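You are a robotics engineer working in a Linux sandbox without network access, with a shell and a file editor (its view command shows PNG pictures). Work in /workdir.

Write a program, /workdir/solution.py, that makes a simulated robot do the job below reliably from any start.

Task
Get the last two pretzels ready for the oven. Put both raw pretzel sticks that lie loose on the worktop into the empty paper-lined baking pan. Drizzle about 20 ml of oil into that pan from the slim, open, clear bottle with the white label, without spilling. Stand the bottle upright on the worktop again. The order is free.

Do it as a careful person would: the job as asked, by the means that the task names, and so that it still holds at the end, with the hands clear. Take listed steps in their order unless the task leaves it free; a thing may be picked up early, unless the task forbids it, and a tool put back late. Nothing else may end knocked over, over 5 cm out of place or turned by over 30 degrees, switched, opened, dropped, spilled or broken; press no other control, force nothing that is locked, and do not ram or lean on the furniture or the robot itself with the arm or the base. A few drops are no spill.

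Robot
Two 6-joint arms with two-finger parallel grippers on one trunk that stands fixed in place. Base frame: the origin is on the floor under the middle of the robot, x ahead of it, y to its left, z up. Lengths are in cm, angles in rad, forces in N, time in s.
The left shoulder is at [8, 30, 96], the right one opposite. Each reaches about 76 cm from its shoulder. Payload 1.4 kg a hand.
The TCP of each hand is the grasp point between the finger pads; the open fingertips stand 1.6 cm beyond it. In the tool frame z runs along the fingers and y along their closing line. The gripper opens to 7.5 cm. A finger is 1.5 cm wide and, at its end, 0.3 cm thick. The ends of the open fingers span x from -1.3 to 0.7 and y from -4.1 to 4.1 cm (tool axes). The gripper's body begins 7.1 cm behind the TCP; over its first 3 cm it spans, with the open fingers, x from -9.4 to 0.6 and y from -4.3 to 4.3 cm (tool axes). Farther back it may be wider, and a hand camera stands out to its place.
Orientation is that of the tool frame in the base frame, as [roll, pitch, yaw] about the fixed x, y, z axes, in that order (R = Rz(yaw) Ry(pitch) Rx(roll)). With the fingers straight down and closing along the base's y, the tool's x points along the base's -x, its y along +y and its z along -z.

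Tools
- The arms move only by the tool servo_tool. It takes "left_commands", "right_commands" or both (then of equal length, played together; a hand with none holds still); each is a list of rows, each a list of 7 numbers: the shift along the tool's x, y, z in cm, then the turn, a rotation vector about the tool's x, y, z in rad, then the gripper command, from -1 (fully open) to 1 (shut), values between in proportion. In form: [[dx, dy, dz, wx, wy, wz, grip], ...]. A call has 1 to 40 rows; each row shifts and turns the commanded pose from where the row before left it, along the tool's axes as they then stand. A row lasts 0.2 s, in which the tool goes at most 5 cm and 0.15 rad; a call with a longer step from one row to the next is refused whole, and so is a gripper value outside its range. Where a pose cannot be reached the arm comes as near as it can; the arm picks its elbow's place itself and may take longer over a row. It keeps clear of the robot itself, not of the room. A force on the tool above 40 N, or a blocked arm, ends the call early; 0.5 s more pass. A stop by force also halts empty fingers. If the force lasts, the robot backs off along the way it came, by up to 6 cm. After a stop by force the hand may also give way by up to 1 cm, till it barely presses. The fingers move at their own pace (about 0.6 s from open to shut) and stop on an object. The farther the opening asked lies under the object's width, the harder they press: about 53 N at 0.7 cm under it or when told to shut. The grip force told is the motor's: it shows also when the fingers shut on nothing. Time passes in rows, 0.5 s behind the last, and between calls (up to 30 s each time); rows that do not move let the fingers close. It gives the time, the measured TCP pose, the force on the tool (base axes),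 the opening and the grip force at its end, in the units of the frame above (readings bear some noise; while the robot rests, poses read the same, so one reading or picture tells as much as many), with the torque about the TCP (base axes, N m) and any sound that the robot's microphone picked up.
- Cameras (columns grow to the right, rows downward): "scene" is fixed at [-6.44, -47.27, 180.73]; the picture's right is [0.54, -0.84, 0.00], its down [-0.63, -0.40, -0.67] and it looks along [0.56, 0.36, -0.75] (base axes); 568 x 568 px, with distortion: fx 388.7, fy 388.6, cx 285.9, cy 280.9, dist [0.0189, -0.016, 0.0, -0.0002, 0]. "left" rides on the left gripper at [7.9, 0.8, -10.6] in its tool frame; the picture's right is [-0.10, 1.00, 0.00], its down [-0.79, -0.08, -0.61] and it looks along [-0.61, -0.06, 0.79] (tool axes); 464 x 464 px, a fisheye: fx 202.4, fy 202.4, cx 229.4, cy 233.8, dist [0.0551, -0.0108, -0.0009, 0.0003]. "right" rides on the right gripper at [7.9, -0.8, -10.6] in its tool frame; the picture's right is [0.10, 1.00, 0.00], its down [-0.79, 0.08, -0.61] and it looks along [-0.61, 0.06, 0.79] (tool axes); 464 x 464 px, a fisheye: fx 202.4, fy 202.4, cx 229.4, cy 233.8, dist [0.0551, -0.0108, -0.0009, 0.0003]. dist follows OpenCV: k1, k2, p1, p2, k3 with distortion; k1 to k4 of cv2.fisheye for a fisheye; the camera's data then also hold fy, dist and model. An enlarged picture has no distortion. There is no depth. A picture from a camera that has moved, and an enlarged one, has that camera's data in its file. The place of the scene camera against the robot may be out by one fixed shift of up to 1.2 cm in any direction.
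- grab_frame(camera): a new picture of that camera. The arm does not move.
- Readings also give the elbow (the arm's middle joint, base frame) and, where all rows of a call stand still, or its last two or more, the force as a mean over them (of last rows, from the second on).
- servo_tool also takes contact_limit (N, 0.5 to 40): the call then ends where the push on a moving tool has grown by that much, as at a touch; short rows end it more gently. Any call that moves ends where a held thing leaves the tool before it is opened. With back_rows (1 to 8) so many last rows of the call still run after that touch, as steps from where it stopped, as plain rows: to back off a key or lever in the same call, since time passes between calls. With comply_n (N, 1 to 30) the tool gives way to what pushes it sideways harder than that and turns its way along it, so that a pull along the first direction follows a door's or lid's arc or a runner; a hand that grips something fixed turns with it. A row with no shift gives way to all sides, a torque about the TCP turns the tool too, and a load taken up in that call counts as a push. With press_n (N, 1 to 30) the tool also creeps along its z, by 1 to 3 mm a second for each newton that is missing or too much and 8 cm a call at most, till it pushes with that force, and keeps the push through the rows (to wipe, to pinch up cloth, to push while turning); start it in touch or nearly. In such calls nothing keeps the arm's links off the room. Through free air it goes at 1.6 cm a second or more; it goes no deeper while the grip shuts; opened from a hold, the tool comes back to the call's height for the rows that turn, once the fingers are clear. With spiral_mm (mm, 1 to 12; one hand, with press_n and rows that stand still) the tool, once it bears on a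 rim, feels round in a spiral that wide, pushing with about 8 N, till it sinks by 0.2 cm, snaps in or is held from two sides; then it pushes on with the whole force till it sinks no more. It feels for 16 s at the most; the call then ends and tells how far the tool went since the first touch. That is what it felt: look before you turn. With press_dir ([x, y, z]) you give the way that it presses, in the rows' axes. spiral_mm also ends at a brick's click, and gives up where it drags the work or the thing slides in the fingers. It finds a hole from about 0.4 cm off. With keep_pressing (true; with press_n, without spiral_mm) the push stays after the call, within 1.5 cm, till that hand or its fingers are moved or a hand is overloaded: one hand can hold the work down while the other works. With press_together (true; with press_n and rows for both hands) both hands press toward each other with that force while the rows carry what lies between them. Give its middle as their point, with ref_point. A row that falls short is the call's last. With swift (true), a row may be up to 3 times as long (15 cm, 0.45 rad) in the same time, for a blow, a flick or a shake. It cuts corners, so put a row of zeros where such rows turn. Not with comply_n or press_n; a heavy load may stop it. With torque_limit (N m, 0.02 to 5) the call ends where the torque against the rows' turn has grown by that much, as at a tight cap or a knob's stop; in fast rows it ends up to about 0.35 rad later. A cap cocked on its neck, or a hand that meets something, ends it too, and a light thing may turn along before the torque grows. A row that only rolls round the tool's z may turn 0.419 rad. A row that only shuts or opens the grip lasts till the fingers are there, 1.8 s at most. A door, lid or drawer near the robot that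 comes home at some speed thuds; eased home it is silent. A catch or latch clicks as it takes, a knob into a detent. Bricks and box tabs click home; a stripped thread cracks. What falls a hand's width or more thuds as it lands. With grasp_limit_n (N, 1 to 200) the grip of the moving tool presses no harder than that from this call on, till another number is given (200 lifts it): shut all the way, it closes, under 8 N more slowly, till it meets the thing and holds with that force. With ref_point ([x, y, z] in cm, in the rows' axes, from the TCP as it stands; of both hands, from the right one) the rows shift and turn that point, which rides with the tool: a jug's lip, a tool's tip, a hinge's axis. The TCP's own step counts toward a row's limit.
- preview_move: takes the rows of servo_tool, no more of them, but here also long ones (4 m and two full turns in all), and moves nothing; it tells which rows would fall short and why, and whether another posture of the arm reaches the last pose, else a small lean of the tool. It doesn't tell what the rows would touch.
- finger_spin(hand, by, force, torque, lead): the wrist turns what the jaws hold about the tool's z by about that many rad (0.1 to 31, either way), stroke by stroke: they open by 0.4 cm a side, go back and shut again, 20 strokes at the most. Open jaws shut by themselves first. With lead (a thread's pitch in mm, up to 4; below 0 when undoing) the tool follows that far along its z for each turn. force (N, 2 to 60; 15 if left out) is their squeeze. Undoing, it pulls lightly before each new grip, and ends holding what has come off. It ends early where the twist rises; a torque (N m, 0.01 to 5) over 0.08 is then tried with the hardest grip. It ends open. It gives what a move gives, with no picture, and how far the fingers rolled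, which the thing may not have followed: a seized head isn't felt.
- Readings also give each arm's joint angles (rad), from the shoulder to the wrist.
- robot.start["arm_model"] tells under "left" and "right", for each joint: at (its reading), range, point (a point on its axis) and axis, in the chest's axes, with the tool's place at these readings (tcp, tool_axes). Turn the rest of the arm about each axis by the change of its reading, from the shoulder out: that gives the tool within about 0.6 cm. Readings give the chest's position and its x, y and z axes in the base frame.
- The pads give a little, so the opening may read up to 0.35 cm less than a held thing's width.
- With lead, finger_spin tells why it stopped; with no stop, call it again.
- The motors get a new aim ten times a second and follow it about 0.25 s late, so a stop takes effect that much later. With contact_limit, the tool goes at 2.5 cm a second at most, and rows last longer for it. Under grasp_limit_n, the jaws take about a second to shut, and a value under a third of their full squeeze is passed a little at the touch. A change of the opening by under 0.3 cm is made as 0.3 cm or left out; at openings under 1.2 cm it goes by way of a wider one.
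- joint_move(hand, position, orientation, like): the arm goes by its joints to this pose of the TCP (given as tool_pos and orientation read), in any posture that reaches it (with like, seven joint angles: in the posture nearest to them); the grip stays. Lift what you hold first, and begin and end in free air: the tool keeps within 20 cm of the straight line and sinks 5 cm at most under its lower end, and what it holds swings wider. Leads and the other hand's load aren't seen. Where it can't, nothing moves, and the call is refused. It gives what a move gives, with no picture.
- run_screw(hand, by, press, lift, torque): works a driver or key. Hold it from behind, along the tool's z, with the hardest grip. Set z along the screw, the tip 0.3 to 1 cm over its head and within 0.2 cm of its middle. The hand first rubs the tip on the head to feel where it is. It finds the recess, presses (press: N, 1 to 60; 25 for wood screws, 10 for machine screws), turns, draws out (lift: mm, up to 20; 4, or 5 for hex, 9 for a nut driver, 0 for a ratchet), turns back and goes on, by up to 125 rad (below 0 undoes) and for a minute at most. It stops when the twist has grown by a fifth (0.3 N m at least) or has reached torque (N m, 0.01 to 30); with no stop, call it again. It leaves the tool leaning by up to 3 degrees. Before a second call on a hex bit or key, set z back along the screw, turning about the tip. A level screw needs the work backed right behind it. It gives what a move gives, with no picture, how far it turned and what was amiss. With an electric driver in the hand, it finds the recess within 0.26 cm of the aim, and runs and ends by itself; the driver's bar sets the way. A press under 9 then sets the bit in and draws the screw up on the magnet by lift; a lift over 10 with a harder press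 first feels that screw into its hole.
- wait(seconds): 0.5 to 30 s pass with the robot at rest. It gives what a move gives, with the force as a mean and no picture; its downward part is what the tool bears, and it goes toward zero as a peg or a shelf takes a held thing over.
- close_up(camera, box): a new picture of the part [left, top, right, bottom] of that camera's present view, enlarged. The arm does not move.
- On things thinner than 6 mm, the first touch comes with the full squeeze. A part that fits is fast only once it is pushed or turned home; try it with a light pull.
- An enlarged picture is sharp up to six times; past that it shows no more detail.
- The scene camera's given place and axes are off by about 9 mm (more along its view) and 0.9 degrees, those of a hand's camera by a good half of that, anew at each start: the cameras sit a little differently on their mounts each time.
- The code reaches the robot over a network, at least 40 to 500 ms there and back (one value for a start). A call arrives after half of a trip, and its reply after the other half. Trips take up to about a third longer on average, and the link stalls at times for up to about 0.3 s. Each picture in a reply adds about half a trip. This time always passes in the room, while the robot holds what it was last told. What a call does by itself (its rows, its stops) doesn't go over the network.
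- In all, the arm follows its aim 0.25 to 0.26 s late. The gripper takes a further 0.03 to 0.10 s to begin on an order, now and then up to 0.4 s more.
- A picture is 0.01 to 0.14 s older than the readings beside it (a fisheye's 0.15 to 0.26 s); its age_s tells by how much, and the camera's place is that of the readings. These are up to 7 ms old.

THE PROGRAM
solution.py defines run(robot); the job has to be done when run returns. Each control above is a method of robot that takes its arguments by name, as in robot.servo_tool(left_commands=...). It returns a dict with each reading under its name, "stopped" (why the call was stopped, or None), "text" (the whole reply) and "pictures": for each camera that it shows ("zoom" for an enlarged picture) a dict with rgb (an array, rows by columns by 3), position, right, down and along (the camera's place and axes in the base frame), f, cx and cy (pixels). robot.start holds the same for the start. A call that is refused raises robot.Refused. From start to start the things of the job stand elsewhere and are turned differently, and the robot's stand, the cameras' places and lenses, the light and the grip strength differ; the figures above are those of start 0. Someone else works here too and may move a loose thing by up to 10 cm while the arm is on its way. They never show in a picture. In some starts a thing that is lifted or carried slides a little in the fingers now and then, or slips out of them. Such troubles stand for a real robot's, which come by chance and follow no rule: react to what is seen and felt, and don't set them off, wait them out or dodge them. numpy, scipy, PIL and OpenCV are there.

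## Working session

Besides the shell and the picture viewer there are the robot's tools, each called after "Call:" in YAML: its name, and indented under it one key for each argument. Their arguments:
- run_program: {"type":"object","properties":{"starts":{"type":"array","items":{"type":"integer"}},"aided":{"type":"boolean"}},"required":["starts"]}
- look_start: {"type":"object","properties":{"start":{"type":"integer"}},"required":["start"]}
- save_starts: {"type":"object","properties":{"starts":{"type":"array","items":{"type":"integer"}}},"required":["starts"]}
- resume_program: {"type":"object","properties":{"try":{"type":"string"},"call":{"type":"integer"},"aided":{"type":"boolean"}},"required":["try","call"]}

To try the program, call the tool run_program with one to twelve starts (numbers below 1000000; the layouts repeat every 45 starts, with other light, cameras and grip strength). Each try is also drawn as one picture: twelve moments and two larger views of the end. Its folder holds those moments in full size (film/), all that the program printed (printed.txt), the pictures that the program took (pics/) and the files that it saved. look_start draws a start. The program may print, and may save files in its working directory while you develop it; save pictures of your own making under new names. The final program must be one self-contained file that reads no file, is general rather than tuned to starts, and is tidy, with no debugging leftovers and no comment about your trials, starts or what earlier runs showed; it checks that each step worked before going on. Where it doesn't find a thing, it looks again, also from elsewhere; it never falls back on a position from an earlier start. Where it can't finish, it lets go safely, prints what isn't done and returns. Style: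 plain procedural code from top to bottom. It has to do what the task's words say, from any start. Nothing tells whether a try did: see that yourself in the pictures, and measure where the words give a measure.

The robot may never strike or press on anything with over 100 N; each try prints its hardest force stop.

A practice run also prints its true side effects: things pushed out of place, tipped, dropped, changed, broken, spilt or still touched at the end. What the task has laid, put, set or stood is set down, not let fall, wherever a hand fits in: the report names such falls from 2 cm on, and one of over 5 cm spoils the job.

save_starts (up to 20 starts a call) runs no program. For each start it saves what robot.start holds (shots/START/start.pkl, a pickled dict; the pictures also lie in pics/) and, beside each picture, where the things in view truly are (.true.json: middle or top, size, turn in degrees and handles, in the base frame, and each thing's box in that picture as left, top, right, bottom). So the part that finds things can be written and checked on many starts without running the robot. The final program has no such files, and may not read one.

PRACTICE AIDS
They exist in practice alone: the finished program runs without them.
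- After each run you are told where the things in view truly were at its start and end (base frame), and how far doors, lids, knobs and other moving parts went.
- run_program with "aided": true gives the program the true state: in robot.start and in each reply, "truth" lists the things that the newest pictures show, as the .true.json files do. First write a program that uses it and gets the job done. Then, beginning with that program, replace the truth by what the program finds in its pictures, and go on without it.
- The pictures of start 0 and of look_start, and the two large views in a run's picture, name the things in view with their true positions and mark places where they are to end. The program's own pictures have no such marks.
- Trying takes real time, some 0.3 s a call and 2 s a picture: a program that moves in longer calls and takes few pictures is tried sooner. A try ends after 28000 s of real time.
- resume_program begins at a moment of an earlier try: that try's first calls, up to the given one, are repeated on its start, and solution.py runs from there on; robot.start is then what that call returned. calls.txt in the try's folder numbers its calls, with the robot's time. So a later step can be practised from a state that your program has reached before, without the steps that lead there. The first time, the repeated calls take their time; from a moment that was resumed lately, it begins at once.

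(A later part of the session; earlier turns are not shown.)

```bash
cd /workdir && ls -la . src dev runs && cat src/a_geo.py
```

```text
.:
total 44
drwxr-xr-x  8 agent agent 4096 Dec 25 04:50 .
drwxr-xr-x 22 root  root  4096 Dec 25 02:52 ..
drwxr-xr-x  2 agent agent 4096 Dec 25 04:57 dev
drwxr-xr-x  2 agent agent 4096 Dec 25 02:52 pics
drwxr-xr-x 11 agent agent 4096 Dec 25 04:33 runs
drwxr-xr-x 51 agent agent 4096 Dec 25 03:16 shots
-rw-r--r--  1 agent agent 1195 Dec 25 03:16 show.py
-rw-r--r--  1 agent agent 7302 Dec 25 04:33 solution.py
drwxr-xr-x  2 agent agent 4096 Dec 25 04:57 src
drwxr-xr-x  3 agent agent 4096 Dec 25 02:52 start0

dev:
total 104
drwxr-xr-x 2 agent agent 4096 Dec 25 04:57 .
drwxr-xr-x 8 agent agent 4096 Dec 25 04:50 ..
-rw-r--r-- 1 agent agent 3182 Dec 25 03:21 e1.py
-rw-r--r-- 1 agent agent 1409 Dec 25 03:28 e2.py
-rw-r--r-- 1 agent agent  574 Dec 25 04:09 e3.py
-rw-r--r-- 1 agent agent 5850 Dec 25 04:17 e4.py
-rw-r--r-- 1 agent agent 1293 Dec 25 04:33 e5.py
-rw-r--r-- 1 agent agent 6009 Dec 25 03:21 lib0.py
-rw-r--r-- 1 agent agent  688 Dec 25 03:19 mont.py
-rw-r--r-- 1 agent agent  922 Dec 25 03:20 t1.py
-rw-r--r-- 1 agent agent 2352 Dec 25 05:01 t10.py
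-rw-r--r-- 1 agent agent  881 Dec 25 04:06 t2.py
-rw-r--r-- 1 agent agent 1241 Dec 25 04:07 t3.py
-rw-r--r-- 1 agent agent  637 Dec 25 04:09 t4.py
-rw-r--r-- 1 agent agent 1229 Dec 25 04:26 t5.py
-rw-r--r-- 1 agent agent 1131 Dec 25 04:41 t6.py
-rw-r--r-- 1 agent agent 3296 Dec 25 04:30 t7.py
-rw-r--r-- 1 agent agent  865 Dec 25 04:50 t8.py
-rw-r--r-- 1 agent agent  947 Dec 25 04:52 t9.py
-rw-r--r-- 1 agent agent 1685 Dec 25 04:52 util.py
-rw-r--r-- 1 agent agent 4868 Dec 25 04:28 vis0.py
-rw-r--r-- 1 agent agent 6692 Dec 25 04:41 vis1.py

runs:
total 44
drwxr-xr-x 11 agent agent 4096 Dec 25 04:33 .
drwxr-xr-x  8 agent agent 4096 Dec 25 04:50 ..
drwxr-xr-x  4 agent agent 4096 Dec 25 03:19 004_start0
drwxr-xr-x  4 agent agent 4096 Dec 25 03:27 005_start0
drwxr-xr-x  4 agent agent 4096 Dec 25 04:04 006_start0
drwxr-xr-x  4 agent agent 4096 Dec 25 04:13 007_start0
drwxr-xr-x  4 agent agent 4096 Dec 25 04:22 008_start0
drwxr-xr-x  4 agent agent 4096 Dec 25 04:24 008_start1
drwxr-xr-x  4 agent agent 4096 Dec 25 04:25 008_start8
drwxr-xr-x  4 agent agent 4096 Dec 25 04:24 008_start9
drwxr-xr-x  4 agent agent 4096 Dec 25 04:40 009_start0

src:
total 52
drwxr-xr-x 2 agent agent 4096 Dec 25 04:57 .
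drwxr-xr-x 8 agent agent 4096 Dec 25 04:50 ..
-rw-r--r-- 1 agent agent 7935 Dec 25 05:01 a_geo.py
-rw-r--r-- 1 agent agent 8510 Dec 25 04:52 b_vis.py
-rw-r--r-- 1 agent agent 8792 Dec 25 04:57 c_bot.py
-rw-r--r-- 1 agent agent 8707 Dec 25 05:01 d_plan.py
"""Lay two raw pretzel sticks in the lined pan, drizzle 20 ml of oil into it, stand the bottle back.

Lengths are in cm, angles in rad, volumes in ml. A pose is a 4 x 4 matrix in the base frame.
"""
from types import SimpleNamespace

import cv2
import numpy as np
from scipy.spatial.transform import Rotation

UP = np.array([0.0, 0.0, 1.0])
DEG = np.pi / 180

# The things of the job
WORKTOP = 91.8
OIL_WANTED = 20.0
PAPER_HALF = np.array([20.0, 13.5])
PAN_FLOOR_HALF = np.array([17.5, 12.0])
PAPER_EDGE = WORKTOP + 2.0
STICK_HALF = 7.8
STICK_MIDDLE = WORKTOP + 1.3
BOTTLE_RADIUS, BOTTLE_HEIGHT = 3.12, 20.7
LABEL_LOW, LABEL_HIGH = 1.87, 10.4
BORE_AT, BORE = [0.1, 0.62, 12.9, 18.8, 20.7], [2.58, 2.97, 2.97, 1.05, 1.05]

# The arms: swing, shoulder, elbow, wrist pitch, wrist yaw, roll
SIDE = {"left": 1, "right": -1}
UPPER_ARM, FOREARM, WRIST_LINK, ELBOW_OFFSET = 26.4, 25.23, 7.35, 0.24
WRIST_TO_TCP = np.array([4.43, 0.0, 16.78])
JOINT_LOW = np.array([-2.5, -1.536, 0.3, -1.536, -1.536, -2.06])
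JOINT_HIGH = np.array([2.5, 2.06, 3.054, 1.536, 1.536, 2.06])
FULL_OPENING = 7.5

# The ways of working
STICK_LIFT, STICK_DROP = 10.0, 0.7
STAND_OFF = 12.0
BOTTLE_CARRY = WORKTOP + 5.5
MOST_TILT = 104 * DEG


# ---------------------------------------------------------------- geometry

def length(v):
    return np.linalg.norm(v, axis=-1)


def unit(v):
    return v / length(v)[..., None]


def dot(a, b):
    return (a * b).sum(-1)


def along(amount, direction):
    return np.asarray(amount, float)[..., None] * direction


def heading(angle):
    return np.stack([np.cos(angle), np.sin(angle), np.zeros_like(angle)], -1)


def bearing(v):
    return np.arctan2(v[..., 1], v[..., 0])


def wrapped(angle, period=2 * np.pi):
    return (angle + period / 2) % period - period / 2


def combinations(*ranges):
    return [a.ravel() for a in np.meshgrid(*ranges, indexing="ij")]


def turn(vector):
    """Rotation matrices for rotation vectors."""
    return Rotation.from_rotvec(vector.reshape(-1, 3)).as_matrix().reshape(vector.shape + (3,))


def turn_between(a, b):
    """The rotation vector, in the axes of pose a, that leads to pose b."""
    return Rotation.from_matrix(a[:3, :3].T @ b[:3, :3]).as_rotvec()


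def pose(place, axes):
    result = np.zeros(np.broadcast_shapes(place.shape[:-1], axes.shape[:-2]) + (4, 4))
    result[..., :3, :3], result[..., :3, 3], result[..., 3, 3] = axes, place, 1
    return result


def shifted(poses, shift):
    return pose(poses[..., :3, 3] + shift, poses[..., :3, :3])


def carried(poses, points):
    """Where points that ride with the poses lie in the base frame."""
    return poses[..., None, :3, 3] + np.asarray(points, float) @ np.swapaxes(poses[..., :3, :3], -1, -2)


def pointing(azimuth, dip):
    """Tool axes with the fingers dipped below the horizon and closing level."""
    azimuth, dip = np.broadcast_arrays(azimuth, dip)
    z = along(np.cos(dip), heading(azimuth)) - along(np.sin(dip), UP)
    y = heading(azimuth + np.pi / 2)
    return np.stack([np.cross(y, z), y, z], -1)


def in_pan_axes(pan, points):
    return (points - pan[:3, 3]) @ pan[:3, :2]


# ---------------------------------------------------------------- the arms

def arm_base(hand):
    return np.array([6.0, 30.0 * SIDE[hand], 96.0])


def joints(hand, poses):
    """Joint angles for tool poses; NaN where a pose is out of reach."""
    wrist = poses[..., :3, 3] - poses[..., :3, :3] @ WRIST_TO_TCP - arm_base(hand)
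    x, z = poses[..., :3, 0], poses[..., :3, 2]
    swing = bearing(wrist)
    out = heading(swing)
    yaw = np.arcsin(np.clip(dot(z, np.cross(UP, out)), -1, 1))
    slope = np.arctan2(dot(z, out), z[..., 2]) % (2 * np.pi)
    far = length(wrist[..., :2]) - 2 - WRIST_LINK * np.sin(slope)
    high = wrist[..., 2] - WRIST_LINK * np.cos(slope)
    cosine = (far ** 2 + high ** 2 - UPPER_ARM ** 2 - FOREARM ** 2) / (2 * UPPER_ARM * FOREARM)
    bend = np.arccos(np.where(np.abs(cosine) < 1, cosine, np.nan))
    shoulder = np.arctan2(far, high) - np.arctan2(FOREARM * np.sin(bend), UPPER_ARM + FOREARM * cosine)
    elbow = bend + ELBOW_OFFSET
    unrolled = along(np.cos(slope), out) - along(np.sin(slope), UP)
    roll = np.arctan2(dot(np.cross(unrolled, x), z), dot(unrolled, x))
    return np.stack([swing, shoulder, elbow, slope - shoulder - elbow, yaw, roll], -1)


def skeleton(hand, angles):
    """Elbow, end of the forearm, wrist and tool pose for joint angles."""
    swing, shoulder, bend, pitch, yaw, roll = np.moveaxis(angles, -1, 0)
    out = heading(swing)

    def link(slope):
        return along(np.sin(slope), out) + along(np.cos(slope), UP)

    slope = shoulder + bend + pitch
    elbow = arm_base(hand) + 2 * out + UPPER_ARM * link(shoulder)
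    forearm = elbow + FOREARM * link(shoulder + bend - ELBOW_OFFSET)
    wrist = forearm + WRIST_LINK * link(slope)
    z = along(np.cos(yaw), link(slope)) + along(np.sin(yaw), np.cross(UP, out))
    unrolled = link(slope + np.pi / 2)
    x = along(np.cos(roll), unrolled) + along(np.sin(roll), np.cross(z, unrolled))
    axes = np.stack([x, np.cross(z, x), z], -1)
    return elbow, forearm, wrist, pose(wrist + axes @ WRIST_TO_TCP, axes)


def body_balls(hand, poses):
    """Centres and radii of balls that cover the hand camera, the gripper's body and the arm."""
    elbow, forearm, wrist, _ = skeleton(hand, joints(hand, poses))
    corners = [[x, y, z] for x in (-9.4, 0.6) for y in (-4.3, 4.3) for z in (-7.1, -10.1)]
    on_hand = carried(poses, [[7.9, 0.8 * SIDE[hand], -10.6], [-4.4, 0, -12]] + corners)
    on_arm = np.stack([wrist, forearm, (2 * forearm + elbow) / 3, (forearm + 2 * elbow) / 3], -2)
    return np.concatenate([on_hand, on_arm], -2), np.array([1.8, 3.6] + [0.4] * 8 + [5, 5, 3.5, 3.5])


def post_gap(points, foot, height):
    """Distance of points from an upright line."""
    return length(points - foot - along(np.clip(points[..., 2] - foot[2], 0, height), UP))


def fits(hand, poses, pan=None, bottle=None, slack=0.1):
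    """Whether the arm reaches each pose, clear of the worktop, itself, the pan and the bottle."""
    angles = joints(hand, poses)
    good = ((angles > JOINT_LOW + slack) & (angles < JOINT_HIGH - slack)).all(-1)
    balls, radii = body_balls(hand, poses)
    ground = WORKTOP + 1.0
    if pan is not None:
        over = (np.abs(in_pan_axes(pan, balls)) < PAPER_HALF + radii[:, None] + 2).all(-1)
        ground = np.where(over, PAPER_EDGE + 1.8, ground)
    good &= (balls[..., 2] - radii > ground).all(-1)
    good &= (post_gap(balls[..., :11, :], arm_base(hand), 6) - radii[:11] > 6).all(-1)
    if bottle is not None:
        good &= (post_gap(balls, bottle, BOTTLE_HEIGHT - 3) - radii > BOTTLE_RADIUS + 3).all(-1)
        good &= post_gap(poses[..., :3, 3], bottle, BOTTLE_HEIGHT - 3) > BOTTLE_RADIUS + 5
    return good


def eased(count):
    return (1 - np.cos(np.pi * np.arange(1, count + 1) / count)) / 2


def timed(curve, step=4.0, twist=0.12):
    """One pose a row along curve(0..1), starting and ending softly."""
    coarse = curve(np.linspace(0, 1, 21))
    pace = max(max(length(b[:3, 3] - a[:3, 3]) / step, length(turn_between(a, b)) / twist)
               for a, b in zip(coarse, coarse[1:]))
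    return curve(eased(max(1, int(np.ceil(32 * pace)))))


def straight(a, b, step=4.0):
    shift, twist = b[:3, 3] - a[:3, 3], turn_between(a, b)
    return timed(lambda s: pose(a[:3, 3] + along(s, shift), a[:3, :3] @ turn(along(s, twist))), step)


def swung(hand, a, b):
    """The way from a to b on which all joints turn evenly."""
    first, last = joints(hand, a), joints(hand, b)
    if np.isnan(first + last).any():
        return straight(a, b)
    return timed(lambda s: skeleton(hand, first + along(s, last - first))[3])


def lookout(hand, azimuth):
    """A high, drawn-in pose from which the hand camera overlooks the worktop."""
    return pose(arm_base(hand) + 22 * heading(azimuth) + 23.5 * UP, pointing(azimuth, 40 * DEG))
```

```bash
cd /workdir && cat src/b_vis.py src/c_bot.py
```

```text
# ---------------------------------------------------------------- pictures

def camera_pose(picture):
    axes = np.column_stack([picture["right"], picture["down"], picture["along"]])
    return pose(np.asarray(picture["position"], float), axes)


def project(picture, points):
    """Pixels of base frame points, and whether they fall within the picture."""
    camera = camera_pose(picture)
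    x, y, z = np.moveaxis((points - camera[:3, 3]) @ camera[:3, :3], -1, 0)
    k = picture.get("dist")
    if picture.get("model") == "fisheye":
        radius = np.hypot(x, y) + 1e-9
        angle = np.arctan2(radius, z)
        scale = angle * np.polyval([k[3], k[2], k[1], k[0], 1], angle ** 2) / radius
        x, y, seen = x * scale, y * scale, angle < 1.03
    else:
        x, y = x / np.maximum(z, 1e-3), y / np.maximum(z, 1e-3)
        square = x * x + y * y
        seen = (z > 0) & (square < 2)
        if k is not None:
            scale = np.polyval([k[4], k[1], k[0], 1], np.minimum(square, 2))
            x, y = x * scale, y * scale
    pixels = np.stack([picture["f"] * x + picture["cx"], picture.get("fy", picture["f"]) * y + picture["cy"]], -1)
    return pixels, seen & (pixels > 1).all(-1) & (pixels < np.array(picture["rgb"].shape[1::-1]) - 2).all(-1)


def sample(picture, image, points):
    """The image's values at a table of base frame points, and whether they are in view."""
    pixels, seen = project(picture, points)
    return cv2.remap(image, np.clip(pixels, -1, 4000).astype(np.float32), None, cv2.INTER_LINEAR), seen


def log_colours(picture, blur, erase=0):
    """Log colours, so that differences don't depend on the light; dark print up to erase px is removed."""
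    image = np.log(picture["rgb"].astype(np.float32) + 12)
    if erase > 1:
        image = cv2.morphologyEx(image, cv2.MORPH_CLOSE, disc(erase))
    return cv2.GaussianBlur(image, (0, 0), blur)


def disc(size):
    return cv2.getStructuringElement(cv2.MORPH_ELLIPSE, (int(size) | 1,) * 2)


def yellow(colours):
    return (colours[..., 0] + colours[..., 1]) / 2 - colours[..., 2]


def pink(colours):
    """Sets the paper apart from the worktop, in warm light as in cold."""
    return colours[..., 0] - 1.6 * colours[..., 1] + 0.6 * colours[..., 2]


def ground_grid(height, cell):
    x, y = np.meshgrid(np.arange(15, 95, cell), np.arange(-85, 85, cell), indexing="ij")
    return np.dstack([x, y, np.full_like(x, height)])


def worktop_white(picture, image):
    """The log colour of the pale surfaces around the robot."""
    colours, seen = sample(picture, image, ground_grid(WORKTOP, 2.0)[5:-8])
    colours = colours[seen] if seen.sum() > 20 else image.reshape(-1, 3)
    return np.median(colours[colours[:, 2] >= np.percentile(colours[:, 2], 65)], axis=0)


def search(score, mean, spread, rounds=8, count=300):
    """Climb to the best score by drawing ever closer around the best guesses."""
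    random = np.random.default_rng(0)
    mean, cover = np.array(mean, float), np.diag(np.square(spread))
    for _ in range(rounds):
        guesses = random.multivariate_normal(mean, cover, count)
        guesses[0] = mean
        best = guesses[np.argsort(-score(guesses))[:count // 10]]
        cover = 0.25 * cover + 0.375 * ((best - mean).T @ (best - mean) / len(best) + np.cov(best.T))
        mean = best.mean(0)
    return mean, float(score(mean[None])[0])


# ---------------------------------------------------------------- finding the pan

def paper_outline(inset):
    """Points along the paper's four sides, in the pan's axes."""
    (a, b), s, t = PAPER_HALF - inset, np.linspace(-17, 17, 10), np.linspace(-10.5, 10.5, 10)
    return np.array([[u, v, 0] for v in (-b, b) for u in s] + [[u, v, 0] for u in (-a, a) for v in t])


def paper_score(picture, layers, poses, gap):
    """How well each side of a sheet at these poses matches a step from pink to pale."""
    inner, seen_in = sample(picture, layers, carried(poses, paper_outline(gap)))
    outer, seen_out = sample(picture, layers, carried(poses, paper_outline(-gap)))
    step = np.tanh((inner[..., 0] - outer[..., 0]) / 0.025)
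    edge = inner[..., 1] * (outer[..., 1] * step + 0.45 * outer[..., 2]) * (seen_in & seen_out)
    sides = edge.reshape(len(poses), 4, -1).mean(-1)
    u, v = combinations(np.linspace(-15, 15, 5), np.linspace(-9, 9, 4))
    face, seen = sample(picture, layers, carried(poses, np.column_stack([u, v, 0 * u])))
    weight = face[..., 1] * seen + 1e-3
    tint = (face[..., 0] * weight).sum(1) / weight.sum(1)
    uneven = (np.abs(face[..., 0] - tint[:, None]) * weight).sum(1) / weight.sum(1)
    return sides.mean(1) + 0.2 * (weight.mean(1) - 1) - 8 * uneven, sides


def find_pan(picture, near=None):
    """The pan's pose (x along its length) and how sure that is, from 0 to 1."""
    image = log_colours(picture, 1.5)
    colours = image - worktop_white(picture, image)
    pale = (colours.mean(-1) > -0.55) & (np.abs(yellow(colours)) < 0.27) & (np.abs(pink(colours)) < 0.11)
    wood = yellow(colours) > 0.5
    layers = np.dstack([np.clip(pink(colours), -0.1, 0.1), pale, wood]).astype(np.float32)
    x, y, yaw = combinations(np.arange(32, 76, 2.5), np.arange(-55, 56, 2.5), np.arange(0, 180, 9) * DEG)
    if near is not None:
        close = (np.hypot(x - near[0, 3], y - near[1, 3]) < 15) & (np.abs(wrapped(yaw - bearing(near[:3, 0]), np.pi)) < 0.6)
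        x, y, yaw = x[close], y[close], yaw[close]
    eye = camera_pose(picture)[:3, 3]
    sway = 3 * DEG if picture.get("model") == "fisheye" else 0.7 * DEG

    def placed(g):
        """Sheets at x, y, yaw, as they appear to a camera that is out of level."""
        out_of_level = turn(np.column_stack([g[:, 3], g[:, 4], 0 * g[:, 0]]))
        middle = np.column_stack([g[:, 0], g[:, 1], np.full(len(g), PAPER_EDGE)]) - eye
        return pose(eye + (out_of_level @ middle[..., None])[..., 0], out_of_level @ turn(along(g[:, 2], UP)))

    def score(g, gap):
        return paper_score(picture, layers, placed(g), gap)[0] - 0.01 * dot(g[:, 3:], g[:, 3:]) / sway ** 2

    guesses = np.column_stack([x, y, yaw, 0 * x, 0 * x])
    guess = guesses[score(guesses, 3.0).argmax()]
    guess, _ = search(lambda g: score(g, 2.2), guess, [3, 3, 0.08, sway, sway], 6, 200)
    guess, _ = search(lambda g: score(g, 1.2), guess, [1.5, 1.5, 0.03, sway / 2, sway / 2], 6, 200)
    sure, sides = paper_score(picture, layers, placed(guess[None]), 1.8)
    pinned = min(sides[0, :2].max(), sides[0, 2:].max()) > 0.3
    return pose(np.array([guess[0], guess[1], WORKTOP]), turn(guess[2] * UP)), float(sure[0]) * pinned


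# ---------------------------------------------------------------- finding the sticks

def find_sticks(picture):
    """Dough-coloured rods on the worktop, the likeliest first."""
    cell = 0.4
    image = log_colours(picture, 0.7)
    grid = ground_grid(STICK_MIDDLE, cell)
    colours, seen = sample(picture, image, grid)
    colours = cv2.GaussianBlur(colours - worktop_white(picture, image).astype(np.float32), (0, 0), 0.8)
    lit = seen & (colours.mean(-1) > -0.8)
    tint = np.where(lit, yellow(colours), 2).astype(np.float32)
    excess = np.where(lit, tint - cv2.morphologyEx(tint, cv2.MORPH_OPEN, disc(9 / cell)), 0)
    hue = (colours[..., 0] - colours[..., 1]) / np.maximum(colours[..., 1] - colours[..., 2], 0.01)
    dough = (excess > 0.11) & (tint < 0.85) & (hue < 0.75)
    dough = cv2.morphologyEx(dough.astype(np.uint8), cv2.MORPH_OPEN, disc(1.2 / cell))
    count, labels, stats, _ = cv2.connectedComponentsWithStats(dough)
    sticks = []
    for label in range(1, count):
        if not 15 < stats[label, cv2.CC_STAT_AREA] * cell ** 2 < 110:
            continue
        blob = labels == label
        points = grid[blob]
        direction = np.linalg.eigh(np.cov(points.T))[1][:, -1]
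        run = points @ direction
        ends = np.percentile(run, [0.5, 99.5])
        span = ends[1] - ends[0]
        width = len(points) * cell ** 2 / span
        odd = (((span - 2 * STICK_HALF) / 3) ** 2 + ((width - 2.9) / 1.2) ** 2
               + ((np.median(excess[blob]) - 0.19) / 0.055) ** 2 + ((np.median(hue[blob]) - 0.38) / 0.12) ** 2)
        waist = np.abs(run - ends.mean()) < 2.5
        if odd < 12 and waist.any():
            sticks.append(SimpleNamespace(middle=points[waist].mean(0), angle=bearing(direction), odd=odd,
                                          span=span, width=width, excess=np.median(excess[blob]), hue=np.median(hue[blob])))
    return sorted(sticks, key=lambda stick: stick.odd)


# ---------------------------------------------------------------- finding the bottle

def above_fingers(picture, points):
    """Whether points lie in the part of a picture that the camera's own gripper leaves free."""
    if picture["camera"] == "scene":
        return np.ones(points.shape[:-1], bool)
    ray = points - picture["position"]
    return ray @ picture["down"] < -0.12 * (ray @ picture["along"])


def bottle_cues(picture, image, foot, axis, gap):
    """Matches of the label's lower edge, its upper edge, the bottle's sides and the oil's lower edge."""
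    toward = picture["position"] - foot
    toward = toward - along(dot(toward, axis), axis)
    bulge = 1 / np.sqrt(1 - np.minimum(BOTTLE_RADIUS / length(toward), 0.7) ** 2)
    front = unit(toward)
    side = np.cross(axis, front)

    def at(ahead, aside, height, scale=1.0):
        ahead, aside, height = np.broadcast_arrays(ahead, aside, height)
        points = (foot[:, None] + along(ahead, front[:, None]) + along(aside, along(scale, side)[:, None])
                  + along(height, axis[:, None]))
        colours, seen = sample(picture, image, points)
        return colours, seen & above_fingers(picture, points)

    def match(step, seen):
        return (np.tanh(step) * seen).sum(1) / np.maximum(seen.sum(1), seen.shape[1] / 2)

    def across_ring(radius, height):
        around = np.linspace(-1.15, 1.15, 15)
        (upper, seen), (lower, _) = (at(radius * np.cos(around), radius * np.sin(around), height + s) for s in (gap, -gap))
        return upper - lower, seen

    sign, height = combinations([-1.0, 1.0], np.linspace(0.9, 10.0, 20))
    flank = [at(0.0, sign * (BOTTLE_RADIUS + s * gap), height, bulge) for s in (-1, 1, -3, 3)]
    step = flank[0][0] - flank[1][0]
    if gap < 0.25:
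        step = 1.5 * step - 0.5 * (flank[2][0] - flank[3][0])
    low, seen_low = across_ring(BOTTLE_RADIUS, LABEL_LOW)
    high, seen_high = across_ring(BOTTLE_RADIUS, LABEL_HIGH)
    oil, seen_oil = across_ring(BORE[0], BORE_AT[0])
    return np.column_stack([match(np.minimum(low[..., 2], -1.5 * yellow(low)) / 0.4, seen_low),
                            match(-high.mean(-1) / 0.15, seen_high),
                            match((np.abs(step).max(-1) + np.abs(step[..., 0] - step[..., 2])) / 0.2, flank[1][1]),
                            match(yellow(oil) / 0.3, seen_oil)])


def fit_bottle(picture, foot, axis, gaps, weights=(1, 0.4, 1.5, 0.5), lean=0.04):
    """Foot, axis and match of the bottle, searched ever more finely around a guess."""
    sight = unit(foot - picture["position"])
    side = unit(np.cross(axis, sight))
    shifts = np.array([sight, side, np.cross(sight, side)])
    leans = np.array([np.cross(side, axis), side])
    per_cm = picture["f"] / length(foot - picture["position"])

    def placed(g):
        tilted = unit(axis + g[:, 3:] @ leans)
        return foot + g[:, :3] @ shifts + 2 * (axis - tilted), tilted

    def score(g):
        cues = bottle_cues(picture, image, *placed(g), gap)
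        return np.average(cues, axis=1, weights=weights) - 0.004 * dot(g[:, 3:], g[:, 3:]) / lean ** 2

    guess = np.zeros(5)
    for gap in np.maximum(gaps, 1 / per_cm):
        image = log_colours(picture, max(0.6, 0.5 * gap * per_cm), 0.2 * per_cm)
        guess, match = search(score, guess, [3 * gap, 1.5 * gap, 1.5 * gap, lean, lean / 2], 7, 200)
    foot, axis = placed(guess[None])
    return foot[0], axis[0], match


def find_bottle(picture, near=None, within=16.0):
    """Foot, axis and match of the likeliest upright bottle with a white label over a band of oil."""
    eye = picture["position"]
    image = log_colours(picture, 1.0)
    colours = image - worktop_white(picture, image).astype(np.float32)
    grid = ground_grid(WORKTOP, 0.7)
    front = along(BOTTLE_RADIUS, heading(bearing(eye - grid)))
    band, seen = sample(picture, colours, grid + front + UP)
    label, _ = sample(picture, colours, grid + front + 2.8 * UP)
    amber = (yellow(band) - yellow(label)) * seen * (label.mean(-1) > -0.7) * (np.abs(yellow(label)) < 0.25)
    if near is not None:
        amber *= length(grid - near) < within
    feet = grid.reshape(-1, 3)[np.argsort(-amber.ravel())[:min(600, (amber > 0.15).sum())]]
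    if not len(feet):
        return None, None, 0.0
    feet = np.concatenate([eye + scale * (feet - eye) for scale in (0.87, 1.0, 1.15)])
    cues = bottle_cues(picture, image, feet, np.tile(UP, (len(feet), 1)), 0.6)
    scores = np.average(cues, axis=1, weights=(1, 0.4, 1, 0.8))
    found = []
    while len(found) < 3 and scores.max() > 0.25:
        foot = feet[scores.argmax()]
        found.append(fit_bottle(picture, foot, UP, (0.5, 0.2, 0.08)))
        scores[length(np.cross(feet - eye, unit(foot - eye))) < 4] = 0
    return max(found, key=lambda fit: fit[2], default=(None, None, 0.0))


def on_worktop(picture, foot):
    """The place on the worktop that has this point's bearing and distance from the camera."""
    eye = picture["position"]
    reach = np.sqrt(max(length(foot - eye) ** 2 - (eye[2] - WORKTOP) ** 2, 0))
    return np.append(eye[:2], WORKTOP) + reach * heading(bearing(foot - eye))


def mount_error(picture, tool):
    """Where the fully open fingers appear against where they are, in tool axes, and the match."""
    image = log_colours(picture, 0.7)
    s = np.linspace(0, 1, 8)[:, None]
    inner = (1 - s) * [-1.3, 3.75, 0.4] + s * [-3.6, 3.75, -2.6]
    outer = (1 - s) * [0.65, 4.84, -2.1] + s * [0.65, 5.85, -4.4]
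    tip = (1 - s[::2]) * [0.65, 4.25, 0.0] + s[::2] * [0.65, 4.7, -1.7]
    edge = np.concatenate([inner, outer, tip])
    outward = np.array([[0, -1, 0]] * 8 + [[0, 1, 0]] * 12)
    edge, outward = (np.concatenate([a, a * [1, -1, 1]]) for a in (edge, outward))

    def score(shift, gap):
        beside, finger = (sample(picture, image, carried(tool, edge + shift[:, None] + d * outward))[0] for d in (gap, -gap))
        return np.tanh((beside - finger).max(-1) / 0.5).mean(1) - 0.01 * dot(shift, shift)

    shift, _ = search(lambda g: score(g, 0.25), np.zeros(3), [0.5] * 3, 5, 200)
    return search(lambda g: score(g, 0.08), shift, [0.2] * 3, 5, 200)


# ---------------------------------------------------------------- gauging the oil

def volume_below(tilt, level):
    """What the tilted bottle holds below a level, which is counted from the middle of its foot."""
    height = np.linspace(BORE_AT[0], BOTTLE_HEIGHT, 300)
    radius = np.interp(height, BORE_AT, BORE)
    depth = np.clip((level - height * np.cos(tilt)) / (radius * np.sin(tilt)), -1, 1)
    return float((radius ** 2 * (np.arccos(-depth) + depth * np.sqrt(1 - depth ** 2))).mean() * np.ptp(height))


def solve(rising, low, high):
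    """Where a rising function passes zero."""
    for _ in range(30):
        middle = (low + high) / 2
        low, high = (middle, high) if rising(middle) < 0 else (low, middle)
    return middle


def oil_shore(axis, up, level):
    """Where the oil's surface meets the bottom and the wall, for rows of up vectors and levels."""
    upright = up @ axis
    across = up - along(upright, axis)
    height = np.concatenate([np.full(14, BORE_AT[0]), np.tile(np.linspace(0.15, 3, 20), 2)])
    share = np.concatenate([np.linspace(-0.9, 0.9, 14), np.repeat([-1, 1], 20)])
    rise = (level[:, None] - height * upright[:, None]) / length(across)[:, None]
    half = np.sqrt(np.maximum(np.interp(height, BORE_AT, BORE) ** 2 - rise ** 2, 0))
    across = unit(across)[:, None]
    return along(height, axis) + along(rise, across) + along(share * half, np.cross(axis, across)), half > 0.5


def oil_level(picture, foot, axis):
    """The level of the oil seen through the clear band under the label, and the match."""
    image = log_colours(picture, 0.8)
    layers = np.dstack([image[..., 2], yellow(image)])
    level, roll = combinations(np.arange(-2.0, 2.6, 0.02), np.arange(-8, 8.1, 1.0) * DEG)
    up = turn(along(roll, axis)) @ UP
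    shore, wet = oil_shore(axis, up, level)
    height, ray = shore @ axis, picture["position"] - foot - shore
    out, ray_out = shore - along(height, axis), ray - along(ray @ axis, axis)
    a, b = dot(ray_out, ray_out), dot(ray_out, out)
    leaves = (np.sqrt(np.maximum(b * b - a * (dot(out, out) - BOTTLE_RADIUS ** 2), 0)) - b) / a
    wet &= (height + leaves * (ray @ axis) < LABEL_LOW - 0.08) & ((height < 0.12) | (b < 0))
    dry, just_dry, just_wet, deep = (sample(picture, layers, foot + oil_shore(axis, up, level + d)[0])[0]
                                     for d in (0.15, 0.05, -0.05, -0.4))
    cues = np.tanh((just_dry - just_wet)[..., 0] / 0.25) + 0.6 * np.tanh((deep - dry)[..., 1] / 0.3)
    scores = (cues * wet).sum(1) / np.maximum(wet.sum(1), 16) / 1.6
    return np.average(level, weights=np.exp((scores - scores.max()) / 0.01)), scores.max()
```

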